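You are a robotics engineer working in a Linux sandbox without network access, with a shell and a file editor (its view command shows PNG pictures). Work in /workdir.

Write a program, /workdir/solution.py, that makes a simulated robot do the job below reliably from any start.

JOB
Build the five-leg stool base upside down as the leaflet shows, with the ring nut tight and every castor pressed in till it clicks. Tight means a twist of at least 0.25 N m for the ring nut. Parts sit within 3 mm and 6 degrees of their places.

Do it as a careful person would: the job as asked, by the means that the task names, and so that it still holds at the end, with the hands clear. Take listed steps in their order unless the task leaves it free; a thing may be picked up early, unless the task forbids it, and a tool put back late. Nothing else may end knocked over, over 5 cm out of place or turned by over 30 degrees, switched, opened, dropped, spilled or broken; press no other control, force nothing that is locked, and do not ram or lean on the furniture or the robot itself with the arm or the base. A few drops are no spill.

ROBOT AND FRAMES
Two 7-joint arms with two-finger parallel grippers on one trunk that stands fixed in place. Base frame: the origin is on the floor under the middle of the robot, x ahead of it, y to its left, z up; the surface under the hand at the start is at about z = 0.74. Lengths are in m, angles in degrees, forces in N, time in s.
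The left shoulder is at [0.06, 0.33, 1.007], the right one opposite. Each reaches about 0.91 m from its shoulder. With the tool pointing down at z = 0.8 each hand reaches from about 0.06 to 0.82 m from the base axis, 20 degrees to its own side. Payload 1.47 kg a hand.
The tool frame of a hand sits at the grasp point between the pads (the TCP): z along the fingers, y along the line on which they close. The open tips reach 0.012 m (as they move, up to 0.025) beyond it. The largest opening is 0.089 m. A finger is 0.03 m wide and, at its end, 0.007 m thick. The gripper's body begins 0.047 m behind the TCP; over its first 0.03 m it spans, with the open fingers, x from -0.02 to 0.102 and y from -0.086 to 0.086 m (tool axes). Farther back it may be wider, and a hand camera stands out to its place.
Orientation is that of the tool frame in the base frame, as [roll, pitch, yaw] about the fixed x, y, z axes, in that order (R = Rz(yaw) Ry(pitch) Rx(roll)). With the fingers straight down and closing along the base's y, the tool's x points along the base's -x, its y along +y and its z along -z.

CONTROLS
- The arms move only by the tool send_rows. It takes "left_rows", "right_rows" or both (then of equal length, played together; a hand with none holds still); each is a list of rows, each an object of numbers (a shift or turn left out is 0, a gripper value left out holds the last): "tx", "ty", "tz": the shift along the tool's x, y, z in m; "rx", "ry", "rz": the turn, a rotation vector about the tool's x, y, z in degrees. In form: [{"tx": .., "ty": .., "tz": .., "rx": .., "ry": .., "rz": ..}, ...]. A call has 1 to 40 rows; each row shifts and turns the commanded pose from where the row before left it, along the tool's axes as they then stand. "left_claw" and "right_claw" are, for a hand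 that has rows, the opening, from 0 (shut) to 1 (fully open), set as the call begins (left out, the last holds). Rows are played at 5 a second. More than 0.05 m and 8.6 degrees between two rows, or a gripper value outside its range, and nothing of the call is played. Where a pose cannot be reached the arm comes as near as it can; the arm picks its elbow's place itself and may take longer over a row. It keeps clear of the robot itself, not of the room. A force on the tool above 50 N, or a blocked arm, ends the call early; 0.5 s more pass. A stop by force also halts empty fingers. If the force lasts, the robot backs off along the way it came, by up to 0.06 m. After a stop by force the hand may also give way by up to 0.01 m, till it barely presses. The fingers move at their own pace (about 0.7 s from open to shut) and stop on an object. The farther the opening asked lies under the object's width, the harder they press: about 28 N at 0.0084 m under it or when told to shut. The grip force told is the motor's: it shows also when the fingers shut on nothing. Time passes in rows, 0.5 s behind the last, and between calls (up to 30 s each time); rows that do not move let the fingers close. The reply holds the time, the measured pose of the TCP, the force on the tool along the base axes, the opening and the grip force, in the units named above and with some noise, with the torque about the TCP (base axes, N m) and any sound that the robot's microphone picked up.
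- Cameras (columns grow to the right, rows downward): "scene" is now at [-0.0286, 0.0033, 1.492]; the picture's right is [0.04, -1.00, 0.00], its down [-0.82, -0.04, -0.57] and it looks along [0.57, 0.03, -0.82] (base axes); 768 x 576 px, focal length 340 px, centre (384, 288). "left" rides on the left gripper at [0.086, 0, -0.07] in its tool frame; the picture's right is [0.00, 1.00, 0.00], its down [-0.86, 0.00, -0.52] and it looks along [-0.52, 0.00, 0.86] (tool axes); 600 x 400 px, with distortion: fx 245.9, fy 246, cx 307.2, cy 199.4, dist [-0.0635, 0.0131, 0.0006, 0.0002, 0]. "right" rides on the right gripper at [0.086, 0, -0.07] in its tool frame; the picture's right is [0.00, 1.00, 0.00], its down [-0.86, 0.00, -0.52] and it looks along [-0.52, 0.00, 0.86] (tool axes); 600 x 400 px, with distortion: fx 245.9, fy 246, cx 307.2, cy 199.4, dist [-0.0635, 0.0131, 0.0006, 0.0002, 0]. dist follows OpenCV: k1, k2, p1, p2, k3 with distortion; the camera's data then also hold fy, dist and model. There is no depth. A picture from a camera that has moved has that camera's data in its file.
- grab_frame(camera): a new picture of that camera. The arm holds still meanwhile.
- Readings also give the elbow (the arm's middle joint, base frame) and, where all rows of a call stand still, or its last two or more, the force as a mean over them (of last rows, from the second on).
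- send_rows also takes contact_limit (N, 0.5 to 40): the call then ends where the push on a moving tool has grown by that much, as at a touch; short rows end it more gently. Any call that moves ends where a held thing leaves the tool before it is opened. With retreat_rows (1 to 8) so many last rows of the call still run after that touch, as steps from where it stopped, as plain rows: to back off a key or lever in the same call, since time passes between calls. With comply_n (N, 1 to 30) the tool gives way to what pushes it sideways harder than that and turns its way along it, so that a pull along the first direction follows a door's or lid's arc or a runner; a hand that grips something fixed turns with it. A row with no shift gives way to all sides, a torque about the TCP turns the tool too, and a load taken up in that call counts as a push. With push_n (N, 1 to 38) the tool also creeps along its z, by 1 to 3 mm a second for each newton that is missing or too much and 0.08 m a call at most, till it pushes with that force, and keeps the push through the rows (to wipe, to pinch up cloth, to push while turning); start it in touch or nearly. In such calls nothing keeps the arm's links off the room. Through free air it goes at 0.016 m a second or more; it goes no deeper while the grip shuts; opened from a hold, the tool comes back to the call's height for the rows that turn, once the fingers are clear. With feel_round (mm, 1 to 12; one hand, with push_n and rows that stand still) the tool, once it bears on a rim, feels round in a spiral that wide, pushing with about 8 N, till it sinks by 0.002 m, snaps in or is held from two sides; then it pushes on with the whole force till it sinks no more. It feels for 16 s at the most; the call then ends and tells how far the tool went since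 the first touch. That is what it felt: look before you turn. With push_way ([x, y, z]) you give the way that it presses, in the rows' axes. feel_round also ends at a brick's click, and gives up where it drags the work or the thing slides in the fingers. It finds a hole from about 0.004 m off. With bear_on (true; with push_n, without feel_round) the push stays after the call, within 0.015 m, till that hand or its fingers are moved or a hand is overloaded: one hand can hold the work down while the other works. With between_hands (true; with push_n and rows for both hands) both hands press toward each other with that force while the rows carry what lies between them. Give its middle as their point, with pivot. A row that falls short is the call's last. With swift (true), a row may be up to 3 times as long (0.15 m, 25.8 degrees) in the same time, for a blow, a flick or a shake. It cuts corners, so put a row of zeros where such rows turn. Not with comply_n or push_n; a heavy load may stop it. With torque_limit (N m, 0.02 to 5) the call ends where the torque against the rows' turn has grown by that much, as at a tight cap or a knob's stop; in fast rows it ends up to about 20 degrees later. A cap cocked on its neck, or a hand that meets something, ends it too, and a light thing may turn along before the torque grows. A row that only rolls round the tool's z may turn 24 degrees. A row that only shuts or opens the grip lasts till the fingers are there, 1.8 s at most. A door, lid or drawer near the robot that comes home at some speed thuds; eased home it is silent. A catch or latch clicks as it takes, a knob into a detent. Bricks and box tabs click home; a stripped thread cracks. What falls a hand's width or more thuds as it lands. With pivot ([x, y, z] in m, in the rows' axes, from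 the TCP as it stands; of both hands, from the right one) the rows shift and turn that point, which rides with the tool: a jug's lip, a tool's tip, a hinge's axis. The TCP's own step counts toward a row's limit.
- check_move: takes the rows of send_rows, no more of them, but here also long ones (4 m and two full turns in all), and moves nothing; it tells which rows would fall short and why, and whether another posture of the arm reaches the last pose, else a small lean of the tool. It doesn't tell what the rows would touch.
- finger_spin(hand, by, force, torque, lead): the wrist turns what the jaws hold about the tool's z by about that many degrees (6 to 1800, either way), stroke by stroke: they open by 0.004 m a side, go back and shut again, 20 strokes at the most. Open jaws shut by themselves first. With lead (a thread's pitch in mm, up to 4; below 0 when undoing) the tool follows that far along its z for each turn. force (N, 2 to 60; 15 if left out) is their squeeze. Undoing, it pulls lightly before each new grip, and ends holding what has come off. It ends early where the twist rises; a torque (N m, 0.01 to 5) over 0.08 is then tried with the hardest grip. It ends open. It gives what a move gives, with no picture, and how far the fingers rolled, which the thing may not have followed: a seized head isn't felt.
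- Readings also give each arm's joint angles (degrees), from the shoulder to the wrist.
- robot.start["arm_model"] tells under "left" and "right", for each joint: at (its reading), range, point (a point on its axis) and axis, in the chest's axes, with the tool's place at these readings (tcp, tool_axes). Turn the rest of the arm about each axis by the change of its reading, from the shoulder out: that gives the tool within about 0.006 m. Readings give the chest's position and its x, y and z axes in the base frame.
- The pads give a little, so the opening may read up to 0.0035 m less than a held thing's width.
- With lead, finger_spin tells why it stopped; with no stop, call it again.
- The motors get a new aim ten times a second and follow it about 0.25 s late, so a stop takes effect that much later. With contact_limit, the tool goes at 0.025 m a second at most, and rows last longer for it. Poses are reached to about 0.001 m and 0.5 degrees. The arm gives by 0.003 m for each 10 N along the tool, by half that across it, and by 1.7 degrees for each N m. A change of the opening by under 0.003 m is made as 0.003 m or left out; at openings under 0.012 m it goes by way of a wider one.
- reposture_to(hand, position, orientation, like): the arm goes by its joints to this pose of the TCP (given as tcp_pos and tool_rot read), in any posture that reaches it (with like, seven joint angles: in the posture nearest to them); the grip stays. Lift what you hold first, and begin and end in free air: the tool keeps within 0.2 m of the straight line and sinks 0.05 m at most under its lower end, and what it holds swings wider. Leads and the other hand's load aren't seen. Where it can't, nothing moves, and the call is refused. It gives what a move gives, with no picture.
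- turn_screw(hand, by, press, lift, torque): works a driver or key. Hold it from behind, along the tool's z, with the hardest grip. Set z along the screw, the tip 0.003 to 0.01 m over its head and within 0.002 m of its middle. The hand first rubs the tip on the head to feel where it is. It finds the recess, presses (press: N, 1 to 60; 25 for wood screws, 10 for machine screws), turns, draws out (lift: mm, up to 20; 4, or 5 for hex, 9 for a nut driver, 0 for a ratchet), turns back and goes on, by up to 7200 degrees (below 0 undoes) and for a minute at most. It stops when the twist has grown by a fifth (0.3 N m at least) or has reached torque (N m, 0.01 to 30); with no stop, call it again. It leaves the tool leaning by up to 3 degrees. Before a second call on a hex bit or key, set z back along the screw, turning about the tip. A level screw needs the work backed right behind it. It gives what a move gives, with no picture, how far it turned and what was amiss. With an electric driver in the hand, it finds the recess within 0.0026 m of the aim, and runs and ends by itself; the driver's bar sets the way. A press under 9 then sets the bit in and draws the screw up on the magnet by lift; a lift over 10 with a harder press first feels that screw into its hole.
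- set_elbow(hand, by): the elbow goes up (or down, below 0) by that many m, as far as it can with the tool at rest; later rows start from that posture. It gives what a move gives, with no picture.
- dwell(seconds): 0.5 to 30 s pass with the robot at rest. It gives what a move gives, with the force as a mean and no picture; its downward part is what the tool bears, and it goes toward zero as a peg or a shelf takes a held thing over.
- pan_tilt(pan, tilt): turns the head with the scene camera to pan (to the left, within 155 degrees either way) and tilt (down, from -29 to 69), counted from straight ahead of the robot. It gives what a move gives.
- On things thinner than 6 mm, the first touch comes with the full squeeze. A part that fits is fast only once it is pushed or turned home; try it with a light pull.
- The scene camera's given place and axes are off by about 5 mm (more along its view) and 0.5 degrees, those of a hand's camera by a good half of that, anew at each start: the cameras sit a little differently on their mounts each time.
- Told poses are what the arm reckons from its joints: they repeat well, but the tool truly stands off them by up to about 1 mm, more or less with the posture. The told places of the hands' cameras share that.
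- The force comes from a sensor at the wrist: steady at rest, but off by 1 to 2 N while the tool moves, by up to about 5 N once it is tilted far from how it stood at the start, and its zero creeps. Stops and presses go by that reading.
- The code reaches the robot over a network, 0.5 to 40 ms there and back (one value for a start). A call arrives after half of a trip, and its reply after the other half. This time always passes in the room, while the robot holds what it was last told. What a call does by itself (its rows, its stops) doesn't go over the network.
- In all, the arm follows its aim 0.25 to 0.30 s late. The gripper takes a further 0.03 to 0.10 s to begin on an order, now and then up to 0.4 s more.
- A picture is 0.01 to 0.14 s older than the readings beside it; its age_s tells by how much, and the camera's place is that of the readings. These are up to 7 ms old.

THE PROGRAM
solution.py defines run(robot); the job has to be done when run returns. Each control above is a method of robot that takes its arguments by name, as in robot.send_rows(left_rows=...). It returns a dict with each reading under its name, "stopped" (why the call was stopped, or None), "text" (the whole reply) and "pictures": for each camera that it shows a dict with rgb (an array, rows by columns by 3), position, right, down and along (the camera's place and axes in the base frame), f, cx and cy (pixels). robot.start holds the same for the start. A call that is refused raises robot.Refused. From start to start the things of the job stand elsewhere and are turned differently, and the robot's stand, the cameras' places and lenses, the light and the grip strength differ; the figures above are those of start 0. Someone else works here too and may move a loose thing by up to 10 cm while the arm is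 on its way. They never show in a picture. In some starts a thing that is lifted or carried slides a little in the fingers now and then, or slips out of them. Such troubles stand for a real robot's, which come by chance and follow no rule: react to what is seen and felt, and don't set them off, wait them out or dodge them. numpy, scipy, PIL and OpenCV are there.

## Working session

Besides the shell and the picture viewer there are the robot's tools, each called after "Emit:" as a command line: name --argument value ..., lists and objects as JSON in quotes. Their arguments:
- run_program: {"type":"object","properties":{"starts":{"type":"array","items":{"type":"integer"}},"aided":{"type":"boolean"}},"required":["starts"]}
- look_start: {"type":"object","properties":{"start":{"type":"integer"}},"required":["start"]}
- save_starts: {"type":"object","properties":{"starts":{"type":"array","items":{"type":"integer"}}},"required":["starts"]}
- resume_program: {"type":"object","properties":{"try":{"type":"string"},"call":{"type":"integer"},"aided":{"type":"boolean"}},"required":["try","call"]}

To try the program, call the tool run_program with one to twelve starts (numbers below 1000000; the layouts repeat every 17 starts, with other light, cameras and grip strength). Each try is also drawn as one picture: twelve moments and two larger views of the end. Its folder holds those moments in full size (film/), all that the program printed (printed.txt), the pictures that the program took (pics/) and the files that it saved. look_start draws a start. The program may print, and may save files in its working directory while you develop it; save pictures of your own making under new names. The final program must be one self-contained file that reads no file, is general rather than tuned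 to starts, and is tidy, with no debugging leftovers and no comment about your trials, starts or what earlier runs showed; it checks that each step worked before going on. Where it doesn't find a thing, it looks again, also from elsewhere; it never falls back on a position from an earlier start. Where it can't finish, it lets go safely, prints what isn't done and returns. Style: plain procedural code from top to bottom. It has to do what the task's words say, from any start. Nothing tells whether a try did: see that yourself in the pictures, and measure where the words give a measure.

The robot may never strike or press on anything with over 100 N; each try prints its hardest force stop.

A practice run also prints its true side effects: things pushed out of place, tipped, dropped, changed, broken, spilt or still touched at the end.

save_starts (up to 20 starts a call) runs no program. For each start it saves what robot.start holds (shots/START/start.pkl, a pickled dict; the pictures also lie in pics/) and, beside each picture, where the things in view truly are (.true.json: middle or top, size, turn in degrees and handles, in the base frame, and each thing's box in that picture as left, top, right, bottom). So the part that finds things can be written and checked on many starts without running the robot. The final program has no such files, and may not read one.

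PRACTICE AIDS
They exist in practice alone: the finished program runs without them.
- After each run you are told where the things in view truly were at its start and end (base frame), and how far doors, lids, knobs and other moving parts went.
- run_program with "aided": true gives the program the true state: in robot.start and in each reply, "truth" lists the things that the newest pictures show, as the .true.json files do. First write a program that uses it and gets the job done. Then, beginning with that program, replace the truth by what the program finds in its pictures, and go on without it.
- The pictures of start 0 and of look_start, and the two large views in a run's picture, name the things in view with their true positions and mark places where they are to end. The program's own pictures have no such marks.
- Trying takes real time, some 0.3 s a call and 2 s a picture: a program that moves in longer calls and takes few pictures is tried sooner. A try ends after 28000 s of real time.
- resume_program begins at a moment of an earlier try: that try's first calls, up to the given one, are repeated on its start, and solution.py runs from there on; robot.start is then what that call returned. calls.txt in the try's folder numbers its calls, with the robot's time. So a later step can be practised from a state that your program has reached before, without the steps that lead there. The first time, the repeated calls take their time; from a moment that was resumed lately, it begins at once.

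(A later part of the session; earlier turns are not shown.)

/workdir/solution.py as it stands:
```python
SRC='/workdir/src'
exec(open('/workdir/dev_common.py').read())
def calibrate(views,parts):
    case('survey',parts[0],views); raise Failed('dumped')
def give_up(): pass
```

```bash
cd /workdir; cat src/j_*.py
```

```text
# ---------------------------------------------------------------- the survey

COUNTS = {"tray": 1, "board": 1, "hub": 1, "plate": 1, "nut": 1, "leg": 5, "insert": 5, "castor": 5}


def guess_room(view):
    """The table's front edge and the wall at its right, roughly, from the head's first picture."""
    xs, ys = np.arange(0.12, 1.2, 0.003), np.arange(-0.75, 0.8, 0.003)
    spots = pixels(view, apply(inverse(camera_of(view)), grid_of(xs, ys, ROOM["table"])))
    image = np.log(sample(view["rgb"].astype(np.float32), spots).mean(2) + 10)
    step = np.median(ndimage.gaussian_filter1d(image[:, (ys > -0.15) & (ys < 0.3)], 1, axis=0, order=1), axis=1)
    front = xs[(xs < 0.5) & (step >= min(0.08, step[xs < 0.5].max()))][-1]
    crease = np.median(ndimage.gaussian_filter1d(image[(xs > front + 0.02) & (xs < front + 0.75)], 2.5, order=2), axis=0)
    ROOM.update(front=front, wall=ys[np.argmax(crease * (ys < -0.42))] + 0.012,
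                leaflet=shift(front + 0.44, 0.05, ROOM["table"]) @ turn(Y, 30))


def measure_room(volume):
    """The front edge, the wall and the leaflet, from the pictures of the whole table."""
    edges = volume["paints"][PAINTS.index("edge"), 0]
    xs, ys = (low + VOXEL * np.arange(size) for low, size in zip(volume["low"], edges.shape))
    across = np.median(edges[:, (ys > -0.2) & (ys < 0.4)], 1) * (np.abs(xs - ROOM["front"]) < 0.03)
    along = np.median(edges[(xs > ROOM["front"]) & (xs < ROOM["front"] + 0.5)], 0) * (np.abs(ys - ROOM["wall"]) < 0.03)
    if across.max() > 40:
        ROOM["front"] = xs[across > across.max() / 2][-1] - 0.004
    if along.max() > 20:
        ROOM["wall"] = ys[along > along.max() / 2].mean() + 0.006
    frames = [frame for _, frame in guesses(volume, "leaflet") if frame[0, 3] > ROOM["front"] + 0.35]
    if frames:
        leaflet = {"kind": "leaflet", "pose": frames[0]}
        ROOM["leaflet"] = refit(leaflet, volume["views"], (10, 10, 1, 0.2, 1, 3), (16, 10, 6, 3))["pose"]


def note_parts(volume, *kinds):
    """Add the parts of these kinds that are still missing, as far as the pictures show them."""
    for kind in kinds:
        if len(parts_of(kind)) < COUNTS[kind]:
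            ROOM["parts"] += find(volume, kind, COUNTS[kind] - len(parts_of(kind)), things_but())


def missing_kinds():
    return [kind for kind, count in COUNTS.items() if len(parts_of(kind)) < count]


def look_for_missing(views):
    """Look more closely at one stretch of the table after another while parts are missing."""
    for x, y in ((0.1, ROOM["wall"] + 0.12), (0.38, ROOM["wall"] + 0.12), (0.42, -0.15), (0.1, -0.1),
                 (0.42, 0.45), (0.12, 0.5), (0.3, 0.15)):
        if missing_kinds():
            point = np.array([ROOM["front"] + x, y, ROOM["table"]])
            views = views + look_around(nearer_hand(point), point, 0.3, 3)
            note_parts(paint_volume(views, point[:2] - 0.22, point[:2] + 0.22), *missing_kinds())


def survey():
    """Find the room and the hub, learn from the hub how the cameras sit, then find the other parts."""
    for _ in range(4):
        ROOM["parts"] = []
        views = look_everywhere()
        volume = whole_table(views)
        measure_room(volume)
        note_parts(volume, "hub")
        for hub in parts_of("hub"):
            close = [look_around(hand, middle_of(hub), 0.23, 4) for hand in HANDS]
            if all(pictures and calibrate(pictures, hub) for pictures in close):
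                note_found(hub, level_fit(hub, close[0] + close[1], []))
                calibrate(views[-1:], hub)
                views += close[0] + close[1]
                note_parts(whole_table(views), *COUNTS)
                look_for_missing(views)
                return
    raise Failed("the hub is not to be found")


# ---------------------------------------------------------------- the steps

def choose_site():
    """Where to build: clear of other things, on the table, and with every socket in easy reach."""
    sites = np.array([shift(x, y, ROOM["table"]) @ turn(Z, yaw) for x in ROOM["front"] + np.arange(0.17, 0.32, 0.01)
                      for y in np.arange(-0.08, 0.2, 0.01) for yaw in range(0, 72, 6)])
    points = apply(sites, np.array([(seat @ shift(x, 0, 0.008))[:3, 3] for seat in LEG_SEATS
                                    for x in np.linspace(0.02, 0.2024, 10)]))
    sockets = points[:, 9::10]

    def short(values, least, scale):
        return (np.maximum(0, least - values) / scale) ** 2

    cost = short(gap_to(parts_of(*BOARDS), points).min(1), 0.034, 0.005)
    cost += short(sockets[..., 0].min(1), ROOM["front"] + 0.005, 0.012)
    cost += short(room_gap(sockets + 0.12 * Z).min(1), 0.11, 0.025)
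    for part in parts_of("plate", "nut", "insert", "castor"):
        cost += np.minimum(8, short(gap_to([part], points, 0.05).min(1), 0.045, 0.008))
    cost += short(gap_to(parts_of("leg"), sites[:, :3, 3] + 0.01 * Z, 0.1), 0.09, 0.005)
    reaches = [length((sockets - shoulder(hand))[..., :2]) for hand in HANDS]
    left, right = (short(0.66, reach, 0.08) + short(reach, 0.34, 0.06) for reach in reaches)
    return sites[np.argmin(cost + np.minimum(left + 1.5, right).sum(1))]


def persist(step, part):
    """Do a step with a part, and try again after a mishap."""
    for attempt in range(7):
        try:
            if attempt:
                recover(part, attempt in (2, 5))
            return step(part)
        except Failed as trouble:
            print(f"Trouble: {trouble}.")
    raise Failed(f"the {part['kind']} could not be fitted")


def next_part(kind):
    """The loose part of this kind that is easiest to take; legs that lie in the way come first."""
    if len(parts_of(kind)) == COUNTS[kind] == 1:
        return parts_of(kind)[0]
    if not parts_of(kind, state="loose"):
        note_parts(whole_table(look_everywhere()), kind)
        look_for_missing([])
    loose, ghosts = parts_of(kind, state="loose"), [{"kind": "leg", "pose": pose_of(slot)} for slot in free_slots()]
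    require(loose, f"a {kind} is not to be found")

    def trouble(part):
        return min(ease_of(part), 20) + 200 * gap_to(ghosts, apply(part["pose"], MODELS[kind]["skin"][:200]), 0.03).min()

    return min(loose, key=trouble) if loose[1:] else loose[0]


def free_slots():
    hub = parts_of("hub")[0]
    slots = [place_at(seat, hub) for seat in LEG_SEATS]
    return [slot for slot in slots if all(leg["kind"] != "leg" or turn_between(leg["pose"], pose_of(slot)) > 30
                                          for leg in riders_of(hub))]


def next_leg_for(kind):
    """The leg that still lacks a part of this kind and is hardest for the right hand to reach."""
    legs = [leg for leg in parts_of("leg") if all(rider["kind"] != kind for rider in riders_of(leg))]
    return max(legs, key=lambda leg: length((leg["pose"] @ SOCKET)[:3, 3] - shoulder("right")))


def any_way_round(seat, base):
    return [place_at(seat @ turn(Z, angle), base) for angle in ROUND]


def height_over_seat(hand, part, place):
    """How far a part that was let go stands over its seat, by the pictures; inf where they don't show it."""
    views = [look(hand)]
    for _ in range(2):
        fits = []
        for height in (0, 0.005, 0.01):
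            part["pose"] = shift(z=height) @ pose_of(place)
            fits.append(fit_together(place["base"], views, (part, (0.3, 0.3, 3, 0.3, 0.3, 1.5)))["riders"][-1])
        fit = max(fits, key=lambda fit: fit["share"])
        if fit["share"] > 0.33:
            height = fit["pose"][2, 3] - pose_of(place)[2, 3]
            part["pose"] = shift(z=height) @ pose_of(place)
            return height
        views = look_around(hand, pose_of(place)[:3, 3], 0.24, 2) or views
    part["pose"] = pose_of(place)
    return np.inf


def seat_under(part, places, height):
    """The place, if any, at which the part already stands, up to height over it."""
    def holds(place):
        miss = (part["pose"] - pose_of(place))[:3, 3]
        return length(miss[:2]) < 0.005 and -0.015 < miss[2] < height and turn_between(part["pose"], pose_of(place)) < 10

    return next(filter(holds, places), None)


def note_built(part, place):
    part.update(pose=pose_of(place), base=place["base"], seat=place["seat"], state="built", firm=True)


def set_hub(hub):
    site = choose_site()
    put(*bring(hub, [place_at(site @ turn(Z, 72 * k)) for k in range(5)]))
    require(length((hub["pose"] - site)[:3, 3]) < 0.01, "the hub is not at its place")


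def drop_in(part, seats, allowed, beyond):
    """Lower a part till it is so far beyond one of its seats, let go, and see that it lies there."""
    place = seat_under(part, seats, allowed)
    if not place:
        goals = [{**seat, "seat": seat["seat"] @ shift(z=max(0, -beyond))} for seat in seats]
        hand, goal = bring(part, goals)
        line_up(hand, goal)
        lower(hand, goal, max(0, beyond))
        let_go(hand)
        place = next(seat for seat, above in zip(seats, goals) if above is goal)
        require(height_over_seat(hand, part, place) < allowed, f"the {part['kind']} does not lie in its place")
    note_built(part, place)


def fit_leg(leg):
    def gap(slot, things):
        return gap_to(things, apply(pose_of(slot), MODELS["leg"]["skin"][:400])).min()

    others = without(parts_of("leg", "plate", "nut", "insert", "castor", state="loose"), leg)
    while all(gap(slot, others) < 0.006 for slot in free_slots()):
        put_aside(min(others, key=lambda thing: gap(free_slots()[0], [thing])))
    drop_in(leg, [slot for slot in free_slots() if gap(slot, others) >= 0.006], 0.0025, 0.004)


def fit_plate(plate):
    drop_in(plate, any_way_round(shift(z=0.046), parts_of("hub")[0]), 0.0025, 0.004)


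def start_nut(nut):
    drop_in(nut, any_way_round(shift(z=0.068), parts_of("hub")[0]), 0.004, 0.001)


def steady(legs, degrees, hands, room=0.0):
    """Shut a hand round the outer half of one of these legs, swinging it in its slot; returns that hand.

    Room may be left round the hub's axis for the other hand.
    """
    swung = shift(0.015) @ turn(Z, degrees) @ shift(-0.015)
    grasps = [{**grasp, "open": grasp["open"] + 0.016} for grasp in GRASPS["leg"] if grasp["use"] == "carry"]
    cost = efforts([leg["pose"] @ swung for leg in legs], grasps, things_but(*legs))
    cost[[hand not in hands for hand in HANDS]] = np.inf
    for k, grasp in enumerate(grasps):
        points = apply(LEG_SEATS[0] @ grasp["pose"], np.vstack([hand_points(0.03), [(-0.05, 0, -0.3), (0.05, 0, -0.3)]]))
        cost[..., k] -= 2 * grasp["cost"]
        if length(points[points[:, 2] > 0.085, :2]).min() < room or grasp["pose"][0, 3] < 0.09:
            cost[..., k] = np.inf
    for side, which, best in zip(*np.unravel_index(np.argsort(cost, None)[:6], cost.shape)):
        hand, leg, grasp = HANDS[side], legs[which], grasps[best]
        if np.isfinite(cost[side, which, best]) and approach(hand, leg["pose"] @ swung @ grasp["pose"], grasp["open"]):
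            require(see(leg, [look(hand)]), "a leg is not where it was")
            close_in(hand, leg["pose"] @ swung @ grasp["pose"])
            require(opening(hand) > 0.02, "the leg was not gripped")
            move(leg, leg["pose"] @ swung)
            return hand
    raise Failed("a leg cannot be held")


def screw_nut(nut):
    """One hand holds a leg at the end of its play while the other turns the nut down till it is tight."""
    hub, hand = nut["base"], nearer_hand(nut["pose"][:3, 3])
    legs = [leg for leg in parts_of("leg") if leg["pose"][1, 0] * ROBOT["arm"][hand]["side"] > 0.2]
    helper = steady(legs, 2.2, [other(hand)], 0.125)
    depth = GRASPS["nut"][0]["pose"][2, 3]
    heading = heading_of(hub["pose"][:3, 3] - shoulder(hand)) + 120

    def start(rise):
        return downward((*hub["pose"][:2, 3], nut["pose"][2, 3] + depth + rise), heading)

    set_opening(hand, 0.07)
    go(hand, start(0.06), start(0))
    close_in(hand, start(0))
    for _ in range(16):
        require(abs(opening(hand) - 0.055) < 0.004, "the nut was not gripped")
        before = tool(hand)[2, 3]
        stopped = play(hand, [{"rz": 6}] * 40, push_n=2, torque_limit=0.2)
        nut["pose"] = shift(z=tool(hand)[2, 3] - before) @ nut["pose"]
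        if stopped and twist_up(hand):
            break
        set_opening(hand, 0.07)
        require(swing(hand, start(0), postures_for(hand, start(0)[None], near=joints(hand))[0][0]), "the wrist is stuck")
        set_opening(hand, 0)
    else:
        raise Failed("the nut does not get tight")
    back_off(hand, 0.07)
    height = height_over_seat(hand, nut, place_at(shift(z=0.062), hub))
    park(hand)
    back_off(helper, 0.055)
    require(height < 0.002, "the nut is not down on the plate")


def twist_up(hand):
    """Turn on in small steps till the wrist keeps a twist well over the one asked for."""
    twists = []
    for _ in range(10):
        play(hand, [{"rz": 1}] * 2 + [{}] * 3)
        twists.append(reading(hand, "wrist_torque")[2])
        if min(twists[-2:]) > 0.4 and twists[1:]:
            return True
    return False


def fit_insert(insert):
    drop_in(insert, any_way_round(INSERT_SEAT, next_leg_for("insert")), 0.004, -0.01)


SWIVELS = np.arange(-180, 181, 15)
PRESSING = [grasp for grasp in GRASPS["castor"] if grasp["use"] == "fit"]


def swivel_efforts(castor, seat):
    """For each hand, swivel and grasp: the effort of turning a castor in its socket till it trails outward."""
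    cost = efforts([pose_of(seat) @ turn(Z, angle) for angle in SWIVELS], PRESSING, things_but(castor))
    for half in (cost[:, 12:], cost[:, 12::-1]):
        half[:] = np.maximum.accumulate(half, axis=1)
    return cost + np.abs(SWIVELS)[:, None] / 90


def swivel(castor, seat):
    """Grip a castor that stands in its socket, and turn it till it trails outward; returns the hand."""
    angle = heading_of((inverse(pose_of(seat)) @ castor["pose"])[:3, 0])
    castor.update(pose=pose_of(seat) @ shift(z=0.0015) @ turn(Z, angle), firm=True)
    cost = swivel_efforts(castor, seat)[:, np.abs(SWIVELS - angle).argmin()]
    for side, best in zip(*np.unravel_index(np.argsort(cost, None)[:4], cost.shape)):
        hand = HANDS[side]
        if np.isfinite(cost[side, best]) and grip(hand, castor, PRESSING[best]):
            rest = heading_of((inverse(tool(hand) @ castor["in_hand"]) @ pose_of(seat))[:3, 0])
            rest, count = (rest + angle + 180) % 360 - 180 - angle, int(abs(angle) / 6) + 2
            row = dict(zip(("rx", "ry", "rz"), (tool(hand)[2, :3] * rest / count).tolist()))
            play(hand, [row] * count + [{}], pivot=castor["in_hand"][:3, 3].tolist())
            require(turn_between(tool(hand) @ castor["in_hand"], pose_of(seat)) < 5, "the castor did not turn")
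            return hand
    raise Failed("the castor cannot be turned")


def fit_castor(castor):
    """Stand a castor in its socket, turn it to trail outward if it doesn't, and press it till it clicks."""
    seat = place_at(CASTOR_SEAT, next_leg_for("castor"))
    goals = [seat] + [place_at(CASTOR_SEAT @ turn(Z, angle), seat["base"], STOP_COST + cost, ("fit", "carry"))
                      for angle, cost in zip(SWIVELS, swivel_efforts(castor, seat).min((0, 2))) if np.isfinite(cost)]
    place, ROBOT["heard"] = seat_under(castor, goals[1:], 0.008), ""
    if not place:
        hand, place = bring(castor, goals)
        line_up(hand, place)
        lower(hand, place, 0.0)
        if place is not seat:
            let_go(hand)
    if place is not seat:
        hand = swivel(castor, seat)
    for force in (30, 38):
        if "snap" not in ROBOT["heard"]:
            glide(hand, shift(z=-0.03) @ tool(hand), step=0.002, contact_limit=force)
    require("snap" in ROBOT["heard"], "the castor did not click")
    let_go(hand)
    note_built(castor, seat)


def crooked_legs(hub):
    """The legs that have swung in their slots, each with the degrees by which it has."""
    centre = hub["pose"][:3, 3] + 0.03 * Z
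    views = look_around(nearer_hand(centre), centre, 0.31, 4)
    for leg in parts_of("leg"):
        move(leg, hub["pose"] @ leg["seat"])
    require(see(hub, views), "the stool is not where it was")
    crooked = []
    for leg, fit in zip(riders_of(hub), fit_together(hub, views)["riders"]):
        if leg["kind"] == "leg":
            require(fit["share"] > 0.25, "a leg does not show in its slot")
            crooked.append((leg, heading_of((inverse(leg["pose"]) @ fit["pose"])[:3, 0])))
            move(leg, fit["pose"])
    return [(leg, degrees) for leg, degrees in crooked if abs(degrees) > 0.8]


def straighten_legs(hub):
    """The legs have some play in their slots: bring those that have swung back to the middle of it."""
    for _ in range(3):
        crooked = crooked_legs(hub)
        if not crooked:
            return
        for leg, degrees in crooked:
            back_off(steady([leg], -degrees, HANDS), 0.055)


def give_up():
    """Set down whatever is still held, gently."""
    for hand in list(ROBOT["held"]):
        glide(hand, shift(z=ROOM["table"] - tool(hand)[2, 3]) @ tool(hand), step=0.005, contact_limit=4)
        let_go(hand)


def begin(robot):
    ROBOT.update(link=robot, now=robot.start, mount={camera: np.eye(4) for camera in (*HANDS, "scene")})
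    learn_arms(robot.start)
    guess_room(make_view("scene", robot.start["pictures"]["scene"]))
    travel("left", rest_pose("left"))
    park("right")
    park("left")


def steps():
    """The leaflet's steps, each with the kind of part that it is about."""
    return ([(set_hub, "hub")] + [(fit_leg, "leg")] * 5 + [(fit_plate, "plate"), (start_nut, "nut"), (screw_nut, "nut")]
            + [(straighten_legs, "hub")] + [(fit_insert, "insert")] * 5 + [(fit_castor, "castor")] * 5
            + [(straighten_legs, "hub")])


def run(robot):
    try:
        begin(robot)
        survey()
        for step, kind in steps():
            persist(step, next_part(kind))
        print("The stool base is built.")
    except Failed as trouble:
        print(f"Not done: {trouble}.")
        give_up()
    for hand in HANDS:
        travel(hand, rest_pose(hand))
```

```bash
cd /workdir; cat dev_common.py; cat mock.py; cat diag.py; cat lg.sh; cat ed.py
```

```text
import pickle, json, glob, sys, time, os, traceback
for f in sorted(glob.glob(SRC+'/[a-z]_*.py')): exec(compile(open(f).read(),f,'exec'))
DEV={'calls':0,'pics':0,'log':open('dev.txt','w',1),'t0':time.time()}
def dlog(*a): print(f"[{DEV['calls']} t{ROBOT['now']['t']:.0f}]",*a,file=DEV['log'])
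def r1(x,k=1000): return np.round(np.asarray(x)*k,1).tolist()
def six(T): return r1(T[:3,3])+r1(Rotation.from_matrix(T[:3,:3]).as_rotvec(degrees=True),1)
def dsix(A,B): return r1(B[:3,3]-A[:3,3])+r1(Rotation.from_matrix(B[:3,:3]@A[:3,:3].T).as_rotvec(degrees=True),1)
_command=command
def command(name,**a):
    DEV['calls']+=1
    try: r=_command(name,**a)
    except ROBOT['link'].Refused as e: dlog('    REFUSED',name,str(e)[:200]); raise
    if name=='grab_frame':
        DEV['pic']=r['pictures'][a['camera']]; DEV['truth']=r.get('truth'); return r
    h=a.get('hand') or ('left' if 'left_rows' in a else 'right')
    extra={k:(np.round(v,2).tolist()) for k,v in a.items() if not k.endswith('rows') and k not in('hand','like','position','orientation')}
    txt=' | '.join(l for l in r['text'].split('\n') if not l.startswith(('left','right','t:','chest','head ')))
    if r.get('stopped') or name not in('send_rows','reposture_to') or any(k in a for k in('contact_limit','push_n','comply_n','torque_limit')) or 'heard' in r['text'] or 'short' in txt:
        dlog('     ',name if name!='send_rows' else '',h,extra,'F',r1(reading(h,'contact_force'),1),'w',r1(opening(h)),'z',r1(tool(h)[2,3]),'Tz',reading(h,'wrist_torque')[2],txt[:200])
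    if name=='reposture_to':
        d=np.abs(np.array(a['like'])-reading(h,'joint angles')).max()
        if d>8: dlog('      POSTURE off by',round(d),h,r1(a['like'],1),r1(reading(h,'joint angles'),1))
    return r
_make_view=make_view
def make_view(camera,picture):
    v=_make_view(camera,picture); v['call']=DEV['calls']; return v
def gam(rgb,g=0.7): return (255*(rgb[:,:,::-1]/255.)**g).astype(np.uint8)
def shot(view,parts,name='',s=1.5):
    im=cv2.resize(gam(view['rgb']),None,fx=s,fy=s,interpolation=cv2.INTER_CUBIC); cam=camera_of(view)
    for k,part in enumerate(parts):
        T=inverse(cam)@part['pose']; pts,_=seen_edges(view,part['kind'],T,[p for p in parts if p is not part])
        for u in (pixels(view,apply(T,pts))+.5)*s-.5: cv2.circle(im,(int(u[0]*8),int(u[1]*8)),6,((0,0,255),(0,255,0),(255,0,0))[min(k,2)],-1,cv2.LINE_AA,3)
    cv2.putText(im,f"{view['call']} {name}",(5,20),0,.7,(0,255,255),2); cv2.imwrite(f"o{view['call']:04d}{name}.jpg",im)
def slim(v): return {k:x for k,x in v.items() if k not in('paints','slopes')}
def fat(v):
    smooth=cv2.GaussianBlur(v['rgb'].astype(np.float32),(0,0),0.7); v['slopes']=[np.rint(cv2.Sobel(smooth,cv2.CV_32F,dx,1-dx,scale=2)).astype(np.int16) for dx in (1,0)]; return v
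def state(): return (DEV['calls'],ROOM,{k:ROBOT[k] for k in ROBOT if k not in('link','now')},{k:x for k,x in ROBOT['now'].items() if k not in('pictures','truth')})
def checkpoint(name): pickle.dump(state(),open(f'ck_{name}.pkl','wb'))
def restore(robot,path):
    n,room,rob,_=pickle.load(open(path,'rb')); DEV['calls']=n; ROOM.update(room); ROBOT.update(rob); ROBOT['link']=robot; ROBOT['now']=robot.start
def case(name,part,views): pickle.dump((state(),[k for k,p in enumerate(ROOM['parts']) if p is part],[slim(v) for v in views]),open(f"c{DEV['calls']:04d}{name}.pkl",'wb'))
_refit=refit
def refit(*a,**k):
    r=_refit(*a,**k); DEV['shares'].append(round(r['share'],2)); DEV['last']=r; return r
DEV['shares']=[]
_see=see
def see(part,views,*a,**k):
    DEV['shares']=[]; T=part['pose']; case('see',part,views[:4]); ok=_see(part,views,*a,**k)
    dlog('    see',part['kind'],ok,DEV['shares'][:8],dsix(T,part['pose']))
    if views: shot(views[0],[part]+riders_of(part)+[p for p in ROBOT['held'].values() if p is not part],'see')
    return ok
_see_held=see_held
def see_held(hand,view):
    DEV['shares']=[]; p=ROBOT['held'][hand]; T=p['gripped']; case('held',p,[view])
    try: return _see_held(hand,view)
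    finally: dlog('    held',p['kind'],DEV['shares'][:1],max(DEV['shares']),dsix(T,p['in_hand']),'w',r1(opening(hand))); shot(view,[p],'held')
_hos=height_over_seat
def height_over_seat(hand,part,place):
    DEV['shares']=[]; r=_hos(hand,part,place); dlog('    height',part['kind'],r1(r),DEV['shares'],round(DEV['last']['riders'][-1]['share'],2)); return r
_grip=grip
def grip(hand,part,grasp):
    T=part['pose']@grasp['pose']; dlog('  grip',hand,part['kind'],r1(part['pose'][:3,3]),r1(part['pose'][2,:3],1),grasp['use'],'cost %.1f lean %.0f w %.0f'%(grasp['cost'],angle_between(T[:3,2],-Z),1000*grasp['width'])); r=_grip(hand,part,grasp); dlog('    gripped',r,'w',r1(opening(hand))); return r
_line_up=line_up
def line_up(hand,place):
    T=tool_over(hand,place,0); dlog('  line_up',(place['base'] or {}).get('kind'),r1(pose_of(place)[:3,3]),'lean %.0f cost %.1f'%(angle_between(T[:3,2],-Z),place['cost'])); _line_up(hand,place); dlog('    offset',r1(offset_from(hand,place)))
_lower=lower
def lower(hand,place,*a):
    try: _lower(hand,place,*a)
    finally: dlog('    lowered',r1(offset_from(hand,place)))
def traced(name):
    f=globals()[name]
    def g(*a,**k):
        if name[:4] in('fit_','set_','star','scre','stra'): checkpoint(f"{DEV['calls']:04d}{name}")
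        dlog(name.upper(),*[x['kind'] for x in a if isinstance(x,dict) and 'kind' in x],'real %.0f cpu %.0f'%(time.time()-DEV['t0'],time.process_time()))
        try: return f(*a,**k)
        except Failed as e: dlog('FAILED',name,e); raise
    globals()[name]=g
for name in 'survey set_hub fit_leg fit_plate start_nut screw_nut straighten_legs fit_insert fit_castor recover hunt make_room put_aside steady swivel look_again find_stool give_up'.split():
    if name in globals(): traced(name)
_survey=survey
def survey():
    _survey(); dlog('room',r1([ROOM['front'],ROOM['wall']]),six(ROOM['leaflet']),[six(m) for m in ROBOT['mount'].values()])
    for k in COUNTS: dlog('  ',k,*[f"{r1(middle_of(p))}/{p['share']:.2f}{'F'*p['firm']}" for p in parts_of(k)])
_crooked=crooked_legs
def crooked_legs(hub):
    r=_crooked(hub); dlog('    stool',[dsix(hub['pose']@l['seat'],l['pose'])[5] for l in parts_of('leg')],[round(f['share'],2) for f in DEV['last']['riders']]); return r
_put=put
def put(hand,place):
    T=tool_over(hand,place,0); dlog('  put',r1(pose_of(place)[:3,3]),r1(pose_of(place)[2,:3],1),'lean %.0f cost %.1f'%(angle_between(T[:3,2],-Z),place['cost']),place['giver'] or ''); _put(hand,place)
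_nf=note_found
def note_found(part,fit): dlog('    found',part['kind'],round(fit['share'],2),dsix(part['pose'],fit['pose']),fit.get('firm')); _nf(part,fit)
_twist=twist_up
def twist_up(hand):
    r=_twist(hand); dlog('    twist_up',r,reading(hand,'wrist_torque'),reading(other(hand),'contact_force')); return r
_run=run
def run(robot):
    try: _run(robot)
    except Exception: dlog(traceback.format_exc()); print(traceback.format_exc()[-400:])
    dlog('END real %.0f cpu %.0f'%(time.time()-DEV['t0'],time.process_time()))
import pickle, glob, sys, time, traceback
for f in sorted(glob.glob('/workdir/src/[a-z]_*.py')): exec(compile(open(f).read(),f,'exec'))
class Mock:
    class Refused(Exception): pass
    def __init__(s,st): s.start=dict(st); s.now={k:v for k,v in st.items() if k!='pictures'}; s.now.update(text='',stopped=None); s.n=0; s.expect=0; s.swings=0; s.rad=0
    def put(s,h,T,q):
        s.now=dict(s.now); s.now[h+'_tcp_pos']=T[:3,3].tolist(); s.now[h+'_tool_rot']=Rotation.from_matrix(T[:3,:3]).as_euler('xyz',degrees=True).tolist(); s.now[h+'_joint angles']=np.degrees(q).tolist()
    def reposture_to(s,hand,position,orientation,like):
        s.swings+=1; s.rad+=np.abs(np.radians(like)-joints(hand)).max()
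        s.put(hand,pose(Rotation.from_euler('xyz',orientation,degrees=True).as_matrix(),position),np.radians(like)); s.now.update(text='',stopped=None); return s.now
    def send_rows(s,**a):
        h='left' if 'left_rows' in a else 'right'; T=tool(h); q=joints(h)[None]; s.n+=1
        for r in a[h+'_rows']:
            if r:
                T=T@nudge([r.get(k,0) for k in('tx','ty','tz')]+[np.radians(r.get(k,0)) for k in('rx','ry','rz')]); q,ok=settle_joints(h,T[None],q)
                if not ok[0]: print('   !! rows out of reach',h,T[:3,3].round(3)); break
        s.put(h,T,q[0]); s.now.update(text='heard: snap',stopped=None)
        if h+'_claw' in a: s.now[h+'_gripper_width']=a[h+'_claw']*FULL_OPENING or s.expect
        return s.now
look=lambda c:None
see=lambda p,v:True
def see_held(h,v): p=ROBOT['held'][h]; p['pose']=tool(h)@p['in_hand']; return True
height_over_seat=lambda *a:0.0
def hunt(p): pass
_grip=grip
def grip(h,p,g):
    ROBOT['link'].expect=g['width']; T=p['pose']@g['pose']; r=_grip(h,p,g)
    say(f"{h[0].upper()}{g['use']}{p['pose'][:2,3].round(2)}c{g['cost']:.1f} l{angle_between(T[:3,2],-Z):.0f}"+' NOWAY'*(not r),g['use']!='fit' or not r); return r
_hover=hover
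def hover(h,pl):
    T=tool_over(h,pl,0); r=_hover(h,pl); say(f"->{(pl['base'] or {}).get('kind',pl['giver'] or 'table')}{pose_of(pl)[:2,3].round(2)}l{angle_between(T[:3,2],-Z):.0f} c{pl['cost']:.1f}"+' NOWAY'*(not r),not r or pl['cost']>0); return r
def lower(h,pl,b):
    glide(h,tool_over(h,pl,0))
_play=play
def play(h,rows,*a,**k):
    if 'pivot' in k:
        P=shift(*k['pivot']); D=P@nudge([0,0,0]+[np.radians(rows[0][n]) for n in('rx','ry','rz')])@inverse(P); rows=rows_between(np.eye(4),D,1)*(len(rows)-1); say('swivel %.0f'%(turn_between(np.eye(4),D)*len(rows)))
    return _play(h,rows,*a,**k)
SAID=[]
def say(t,odd=False): SAID.append((t,odd))
_st=steady
def steady(*a): ROBOT['link'].expect=.03; r=_st(*a); ROBOT['link'].expect=.055; return r
def twist_up(h): return True
_sn=screw_nut
def screw_nut(nut):
    global play
    keep=play; play=lambda h,rows,*a,**k: 'torque_limit' in k or keep(h,rows,*a,**k)
    try: _sn(nut)
    finally: play=keep
def straighten_legs(hub):
    for leg in parts_of('leg'): h=steady([leg],1,HANDS); back_off(h,.05); say(h[0])
for s in map(int,sys.argv[1:]):
    room,parts=pickle.load(open(f'v/found{s}.pkl','rb')); ROOM.update(room); ROOM['parts']=parts; ROOM['wall']+=.003
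    st=pickle.load(open(f'shots/{s}/start.pkl','rb')); R=Mock(st); ROBOT.update(link=R,now=R.now,held={},rest={}); learn_arms(st)
    print('=====',s); t0=time.process_time()
    travel('left',rest_pose('left')); park('right'); park('left')
    for step,kind in steps():
        t=time.process_time(); SAID.clear(); err=None
        try: step(next_part(kind))
        except Exception: err=traceback.format_exc(limit=-3)
        if err or any(o for _,o in SAID) or time.process_time()-t>8: print(' ',step.__name__,' '.join(x for x,_ in SAID).replace('0.','.').replace('  ',' '),'cpu %.0f'%(time.process_time()-t),flush=True)
        if err:
            print('   !!',*[l.strip()[:110] for l in err.split('\n') if 'line' in l or 'Error' in l or 'Failed:' in l][-3:],sep=' | ')
            if step is not straighten_legs: break
    print('  total cpu',round(time.process_time()-t0),'rows',R.n,'swings',R.swings,'rad',round(R.rad),flush=True)
import sys; args=sys.argv[1:]; sys.argv=sys.argv[:1]
exec(open('mock.py').read())
s,kind,x,y=int(args[0]),args[1],float(args[2]),float(args[3])
room,parts=pickle.load(open(f'v/found{s}.pkl','rb')); ROOM.update(room); ROOM['wall']+=.003
p=min([q for q in parts if q['kind']==kind],key=lambda q:length(middle_of(q)[:2]-[x,y])); ROOM['parts']=[q for q in parts if q is p or q['kind'] in BOARDS]
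st=pickle.load(open(f'shots/{s}/start.pkl','rb')); R=Mock(st); ROBOT.update(link=R,now=R.now,held={},rest={}); learn_arms(st); travel('left',rest_pose('left')); park('right'); park('left')
_pe=pick_efforts
def pick_efforts(part,grasps,things):
    T=part['pose']@np.array([g['pose'] for g in grasps]); h=nearer_hand(middle_of(part))
    ik=postures_for(h,T)[1]; ik2=postures_for(h,T,then=shift(z=.07)@T)[1]; c=_pe(part,grasps,things).min(0)
    print(len(grasps),'grasps; ik',np.isfinite(ik).sum(),'ik+lift',np.isfinite(ik2).sum(),'all',np.isfinite(c).sum())
    for k in np.argsort(np.where(np.isfinite(c),c-100,ik2+[g['cost'] for g in grasps]))[:10]:
        g=grasps[k]; pts=hand_points(g['open']); print('  c %.1f own %.1f ik %.1f w %.0f'%(c[k],g['cost'],ik2[k],1000*g['width']),'in part',(1000*g['pose'][:3,3]).round(),'z',T[k][:3,2].round(2),'y',T[k][:3,1].round(2),'gap',[(1000*clearance(T[k:k+1]@shift(z=-b),pts,th)[0]).round() for th,b in((things_but(part),0),([part],0),([part],.025))])
    return _pe(part,grasps,things)
fetching_grasps(p)
#!/bin/bash
# lg.sh run from to
awk -v a=${2:-0} -v b=${3:-99999} '{n=substr($1,2)+0; if($1 !~ /^\[/ || (n>=a && n<=b)) print}' runs/$1/dev.txt | sed -e "s/stopped in row \([0-9]*\) ([a-z]* hand): the force on the tool changed by as much.*/STOP\1/" -e "s/stopped in row \([0-9]*\) ([a-z]* hand): the torque grew.*/TSTOP\1/" -e "s/'//g" -e 's/contact_limit/cl/; s/comply_n/cn/; s/-0\.0\([],]\)/0\1/g; s/\.0\([],]\)/\1/g; s/, / /g; s/   */  /g' | cut -c1-${4:-200}
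class Ed:
    def __init__(s,p): s.p='/workdir/'+p; s.s=open(s.p).read()
    def rep(s,a,b):
        assert s.s.count(a)==1,(s.s.count(a),a); s.s=s.s.replace(a,b); return s
    def sub(s,a,b,new):
        i=s.s.index(a); j=s.s.index(b,i+1) if b else len(s.s); s.s=s.s[:i]+new+s.s[j:]; return s
    def __enter__(s): return s
    def __exit__(s,t,*a):
        if t is None: open(s.p,'w').write(s.s)
```

```bash
cd /workdir; printf "SRC='/workdir/src'\nexec(open('/workdir/dev_common.py').read())\n" > solution.py; export OMP_NUM_THREADS=1; (timeout 560 python mock.py 5 8 14 7 > m1.txt 2>&1 &) ; timeout 560 python mock.py 12 4 10 15 16 > m2.txt 2>&1; cat m1.txt m2.txt | cut -c1-330
```

```text
===== 5
  fit_leg Lcarry[.78 .55]c.0 l39 ->table[ .43 -.17]l45 c4.4 Lfit[ .43 -.17]c.0 l0 ->hub[.6 .11]l0 c.0 cpu 9
  fit_insert Rfit[ .5 -.37]c.0 l0 ->table[ .48 -.08]l0 c4.0 Lfit[ .48 -.08]c.0 l0 ->leg[.63 .34]l0 c.0 cpu 12
  fit_insert Rfit[ .44 -.35]c.0 l0 ->table[ .48 -.08]l0 c4.7 Lfit[ .48 -.08]c.2 l15 ->leg[.8 .11]l15 c.0 cpu 11
  fit_castor Rfit[ .62 -.43]c.5 l28 ->table[.77 .03]l22 c5.2 Lfit[.77 .03]c.2 l37 ->leg[.63 .34]l15 c.0 cpu 11
  fit_castor Rfit[ .71 -.43]c.5 l27 ->table[ .77 -.03]l22 c5.5 Lfit[ .77 -.03]c.5 l22 ->leg[.8 .11]l30 c.0 cpu 9
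  fit_castor Rfetch[ .51 -.45]c3.4 l0 ->table[ .53 -.12]l1 c12.1 Rcarry[ .53 -.12]c1.0 l45 ->leg[ .65 -.11]l45 c4.8 Rfit[ .65 -.11]c.0 l0 swivel 75 cpu 17
  fit_castor Rfetch[ .42 -.43]c2.9 l0 ->table[ .58 -.25]l24 c11.4 Rcarry[ .58 -.25]c1.0 l45 ->leg[ .37 -.03]l45 c4.0 Lfit[ .37 -.03]c.0 l0 swivel 0 cpu 17
  total cpu 100 rows 336 swings 101 rad 153
===== 8
  fit_castor Rfit[ .57 -.51]c.0 l2 ->table[.42 .17]l52 c5.2 Lfit[.42 .17]c.2 l37 ->leg[.75 .15]l15 c.0 cpu 10
  fit_castor Rcarry[ .67 -.5 ]c1.0 l17 ->leg[ .76 -.14]l15 c6.4 Rfit[ .76 -.14]c.5 l30 swivel 90 cpu 9
  fit_castor Rfit[ .47 -.48]c1.0 l1 ->leg[.49 .22]l30 c4.5 Lfit[.49 .22]c.0 l0 swivel 45 cpu 10
  fit_castor Rcarry[ .75 -.51]c1.0 l1 ->table[ .59 -.14]l0 c11.1 Rcarry[ .59 -.14]c1.0 l45 ->leg[ .49 -.23]l45 c4.0 Rfit[ .49 -.23]c.0 l0 swivel 0 cpu 19
  fit_castor Rfetch[ .34 -.51]c3.3 l0 ->table[ .46 -.16]l27 c11.1 Lcarry[ .46 -.16]c1.0 l45 ->leg[ .33 -. ]l45 c4.0 Lfit[ .33 -. ]c.0 l0 swivel 0 cpu 19
  total cpu 88 rows 310 swings 92 rad 144
===== 14
  fit_leg Lfetch[.9 .41]c6.5 l15 ->table[.65 .07]l25 c4.4 Lfit[.65 .07]c.0 l0 ->hub[.6 .1]l0 c.0 cpu 8
  fit_insert Rfit[ .73 -.31]c.0 l0 ->table[ .5 -.08]l0 c4.0 Lfit[ .5 -.08]c.0 l0 ->leg[.63 .33]l0 c.0 cpu 12
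  fit_insert Rfit[ .54 -.32]c.0 l0 ->table[ .5 -.08]l0 c4.8 Lfit[ .5 -.08]c.2 l15 ->leg[.8 .1]l15 c.0 cpu 12
  fit_castor Rfit[ .61 -.38]c1.0 l28 ->table[ .46 -.11]l22 c5.1 Lfit[ .46 -.11]c.2 l37 ->leg[.63 .33]l15 c.0 cpu 11
  fit_castor Rfit[ .53 -.39]c.2 l24 ->table[ .48 -.03]l67 c5.9 Lfit[ .48 -.03]c1.0 l22 NOWAY Lfit[ .48 -.03]c.5 l22 NOWAY Lfit[ .48 -.03]c1.0 l22 NOWAY Lfit[ .48 -.03]c.5 l22 NOWAY Lfit[ .48 -.03]c1.0 l22 NOWAY Rcarry[ .48 -.03]c.8 l7 ->table[ .53 -.03]l7 c5.5 Lfit[ .53 -.03]c.5 l22 ->leg[.8 .1]l30 c.0 cpu 31
===== 12
  fit_leg  cpu 10
   !! | File "/workdir/src/i_handling.py", line 202, in make_room | File "/workdir/src/a_geometry.py", line 22, in require | Failed: the leg is out of reach
  total cpu 16 rows 50 swings 17 rad 22
===== 4
  fit_insert Rcarry[ .69 -.16]c1.5 l18 ->table[ .57 -.1 ]l60 c4.0 Lfit[ .57 -.1 ]c.0 l0 ->leg[ .23 -.02]l0 c.0 cpu 7
  fit_castor Rfit[ .38 -.43]c.5 l8 ->leg[.59 .25]l30 c5.5 Lfit[.59 .25]c.0 l0 swivel 135 cpu 10
  fit_castor Rcarry[ .75 -.44]c1.0 l44 ->leg[ .46 -.18]l45 c4.0 Rfit[ .46 -.18]c.0 l0 swivel 0 cpu 10
  fit_castor Rcarry[ .58 -.41]c1.0 l3 ->table[ .56 -.16]l0 c11.4 Rcarry[ .56 -.16]c1.0 l45 ->leg[ .23 -.02]l45 c4.3 Lfit[ .23 -.02]c.0 l0 swivel 30 cpu 18
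  total cpu 66 rows 293 swings 89 rad 142
===== 10
  fit_castor Rfit[ .39 -.48]c.5 l8 ->leg[.68 .09]l30 c5.3 Lfit[.68 .09]c.0 l0 swivel 120 cpu 9
  fit_castor Rcarry[ .65 -.53]c1.0 l16 NOWAY Rcarry[ .65 -.53]c1.0 l16 NOWAY Rcarry[ .65 -.53]c1.0 l2 ->table[.28 .13]l0 c11.6 Rcarry[.28 .13]c1.0 l45 ->leg[ .35 -.23]l45 c4.4 Rfit[ .35 -.23]c.2 l15 swivel 0 cpu 32
  total cpu 67 rows 278 swings 79 rad 117
===== 15
  fit_leg Lfetch[.79 .32]c4.6 l21 ->table[ .63 -.06]l21 c4.4 Rfit[ .63 -.06]c.0 l0 ->hub[.63 . ]l0 c.0 cpu 9
  fit_insert Rfit[ .47 -.36]c.0 l0 ->table[ .45 -.02]l0 c5.5 Lfit[ .45 -.02]c.5 l30 ->leg[.83 .11]l30 c.0 cpu 11
  fit_castor Rfit[ .7 -.43]c1.0 l27 ->table[ .47 -.26]l22 c.0 cpu 35
   !! | File "/workdir/src/i_handling.py", line 210, in put_aside | File "/workdir/src/a_geometry.py", line 22, in require | Failed: the castor is in the way
  total cpu 70 rows 202 swings 57 rad 85
===== 16
  fit_castor Rfit[ .62 -.41]c.0 l16 ->table[ .61 -.07]l52 c5.1 Lfit[ .61 -.07]c.2 l37 ->leg[.72 .21]l15 c.0 cpu 12
  fit_castor Rfit[ .52 -.41]c.0 l8 ->table[ .61 -.07]l52 c5.2 Lfit[ .61 -.07]c.2 l37 ->leg[.46 .32]l15 c.0 cpu 12
  fit_castor Rcarry[ .75 -.46]c1.0 l54 ->leg[ .42 -.13]l15 c4.0 Rfit[ .42 -.13]c.0 l0 swivel 0 cpu 9
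  total cpu 58 rows 279 swings 87 rad 139
```

```bash
cd /workdir; sleep 60; tail -n +16 m1.txt | cut -c1-400; grep -n "" v/truth.txt | sed -n 1,5p | cut -c1-600
```

```text
  total cpu 88 rows 310 swings 92 rad 144
===== 14
  fit_leg Lfetch[.9 .41]c6.5 l15 ->table[.65 .07]l25 c4.4 Lfit[.65 .07]c.0 l0 ->hub[.6 .1]l0 c.0 cpu 8
  fit_insert Rfit[ .73 -.31]c.0 l0 ->table[ .5 -.08]l0 c4.0 Lfit[ .5 -.08]c.0 l0 ->leg[.63 .33]l0 c.0 cpu 12
  fit_insert Rfit[ .54 -.32]c.0 l0 ->table[ .5 -.08]l0 c4.8 Lfit[ .5 -.08]c.2 l15 ->leg[.8 .1]l15 c.0 cpu 12
  fit_castor Rfit[ .61 -.38]c1.0 l28 ->table[ .46 -.11]l22 c5.1 Lfit[ .46 -.11]c.2 l37 ->leg[.63 .33]l15 c.0 cpu 11
  fit_castor Rfit[ .53 -.39]c.2 l24 ->table[ .48 -.03]l67 c5.9 Lfit[ .48 -.03]c1.0 l22 NOWAY Lfit[ .48 -.03]c.5 l22 NOWAY Lfit[ .48 -.03]c1.0 l22 NOWAY Lfit[ .48 -.03]c.5 l22 NOWAY Lfit[ .48 -.03]c1.0 l22 NOWAY Rcarry[ .48 -.03]c.8 l7 ->table[ .53 -.03]l7 c5.5 Lfit[ .53 -.03]c.5 l22 ->leg[.8 .1]l30 c.0 cpu 31
  fit_castor Rfetch[ .49 -.52]c2.0 l15 ->table[ .44 -.27]l4 c16.7 Rcarry[ .44 -.27]c1.5 l69 ->leg[ .65 -.12]l60 c4.0 Rfit[ .65 -.12]c.0 l0 swivel 0 cpu 19
  fit_castor Rfetch[ .82 -.45]c5.2 l30 ->table[ .44 -.27]l41 c17.5 Rcarry[ .44 -.27]c1.5 l69 ->leg[ .37 -.04]l60 c4.5 Rfit[ .37 -.04]c.0 l0 swivel 45 cpu 17
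  total cpu 127 rows 351 swings 110 rad 152
===== 7
  fit_leg Lcarry[.92 .68]c.6 l41 ->table[ .4 -.13]l45 c4.4 Lfit[ .4 -.13]c.0 l0 ->hub[.62 .15]l0 c.0 cpu 8
  fit_insert Rfit[ .72 -.31]c.0 l0 ->table[ .53 -.06]l0 c5.4 Lfit[ .53 -.06]c.2 l15 ->leg[.82 .18]l15 c.0 cpu 10
1:start 0
2:   base leg [0.319, 0.511, 0.775] [0.215, 0.036, 0.046] 80.0 0 [0.752, 0.797] 
3:   base leg [0.405, 0.54, 0.775] [0.215, 0.036, 0.046] 77.0 0 [0.752, 0.797] 
4:   base leg [0.486, 0.489, 0.775] [0.215, 0.036, 0.046] 71.0 0 [0.752, 0.797] 
5:   base leg [0.569, 0.502, 0.775] [0.215, 0.036, 0.046] 77.0 0 [0.752, 0.797] 
```

```bash
cd /workdir; awk '/^start 12$/,/^start 13$/' v/truth.txt | cut -c1-150; awk '/^start 15$/,/^start 16$/' v/truth.txt | cut -c1-150; ls shots/12 shots/12/pics; tail -n +25 m1.txt | cut -c1-300
```

```text
start 12
   base leg [0.456, 0.454, 0.775] [0.215, 0.036, 0.046] 91.0 0 [0.752, 0.797] 
   base leg [0.529, 0.276, 0.77] [0.215, 0.036, 0.046] 88.0 5 [0.737, 0.802] 
   base leg [0.596, 0.367, 0.775] [0.215, 0.036, 0.046] 90.0 0 [0.752, 0.797] 
   base leg [0.708, 0.459, 0.775] [0.215, 0.036, 0.046] 91.0 0 [0.752, 0.797] 
   base leg [0.845, 0.477, 0.773] [0.215, 0.036, 0.046] -71.0 14 [0.738, 0.807] 
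   grey castor [0.455, -0.569, 0.768] [0.055, 0.048, 0.083] -49.0 96 [0.736, 0.799] 
   grey castor [0.55, -0.484, 0.791] [0.055, 0.048, 0.083] 87.0 10 [0.745, 0.837] 
   grey castor [0.639, -0.478, 0.796] [0.055, 0.048, 0.083] 0.0 3 [0.753, 0.839] 
   locking plate [0.725, -0.322, 0.768] [0.114, 0.114, 0.016] -90.0 0 [0.76, 0.776] 
   ring nut [0.433, -0.393, 0.761] [0.055, 0.055, 0.018] -162.0 0 [0.752, 0.77] 
   slotted hub [0.689, 0.089, 0.777] [0.124, 0.124, 0.075] -21.0 0 [0.74, 0.815] 
   socket insert [0.526, -0.404, 0.767] [0.023, 0.023, 0.031] -22.0 0 [0.752, 0.783] 
   socket insert [0.596, -0.415, 0.767] [0.023, 0.023, 0.031] -104.0 0 [0.752, 0.783] 
   socket insert [0.635, -0.408, 0.767] [0.023, 0.023, 0.031] -90.0 0 [0.752, 0.783] 
   socket insert [0.799, -0.425, 0.767] [0.023, 0.023, 0.031] 92.0 0 [0.752, 0.783] 
   socket insert [0.805, -0.231, 0.755] [0.023, 0.023, 0.031] 18.0 0 [0.74, 0.771] 
start 13
start 15
   base leg [0.461, 0.482, 0.775] [0.215, 0.036, 0.046] 76.0 0 [0.752, 0.797] 
   base leg [0.534, 0.431, 0.775] [0.215, 0.036, 0.046] 89.0 0 [0.752, 0.797] 
   base leg [0.618, 0.431, 0.775] [0.215, 0.036, 0.046] 89.0 0 [0.752, 0.797] 
   base leg [0.702, 0.43, 0.775] [0.215, 0.036, 0.046] 89.0 0 [0.752, 0.797] 
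   base leg [0.786, 0.429, 0.775] [0.215, 0.036, 0.046] 89.0 0 [0.752, 0.797] 
   grey castor [0.471, -0.428, 0.796] [0.055, 0.048, 0.083] 0.0 3 [0.753, 0.839] 
   grey castor [0.555, -0.428, 0.796] [0.055, 0.048, 0.083] 0.0 3 [0.753, 0.839] 
   grey castor [0.639, -0.428, 0.796] [0.055, 0.048, 0.083] 0.0 3 [0.753, 0.839] 
   locking plate [0.725, -0.272, 0.768] [0.114, 0.114, 0.016] -90.0 0 [0.76, 0.776] 
   ring nut [0.64, -0.166, 0.749] [0.055, 0.055, 0.018] 15.0 0 [0.74, 0.758] 
   slotted hub [0.607, 0.085, 0.777] [0.124, 0.124, 0.075] -157.0 0 [0.74, 0.815] 
   socket insert [0.467, -0.358, 0.767] [0.023, 0.023, 0.031] -90.0 0 [0.752, 0.783] 
   socket insert [0.507, -0.364, 0.767] [0.023, 0.023, 0.031] -35.0 0 [0.752, 0.783] 
   socket insert [0.551, -0.358, 0.767] [0.023, 0.023, 0.031] -90.0 0 [0.752, 0.783] 
   socket insert [0.672, -0.373, 0.767] [0.023, 0.023, 0.031] -41.0 0 [0.752, 0.783] 
   socket insert [0.814, -0.22, 0.767] [0.023, 0.023, 0.031] -50.0 0 [0.752, 0.783] 
start 16
shots/12:
pics
start.pkl

shots/12/pics:
000_left.json
000_left.png
000_left.true.json
000_right.json
000_right.png
000_right.true.json
000_scene.json
000_scene.png
000_scene.true.json
  total cpu 127 rows 351 swings 110 rad 152
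===== 7
  fit_leg Lcarry[.92 .68]c.6 l41 ->table[ .4 -.13]l45 c4.4 Lfit[ .4 -.13]c.0 l0 ->hub[.62 .15]l0 c.0 cpu 8
  fit_insert Rfit[ .72 -.31]c.0 l0 ->table[ .53 -.06]l0 c5.4 Lfit[ .53 -.06]c.2 l15 ->leg[.82 .18]l15 c.0 cpu 10
  fit_insert Rfit[ .58 -.31]c.0 l0 ->table[ .53 -.06]l0 c4.0 Lfit[ .53 -.06]c.0 l0 ->leg[.64 .38]l0 c.0 cpu 10
```

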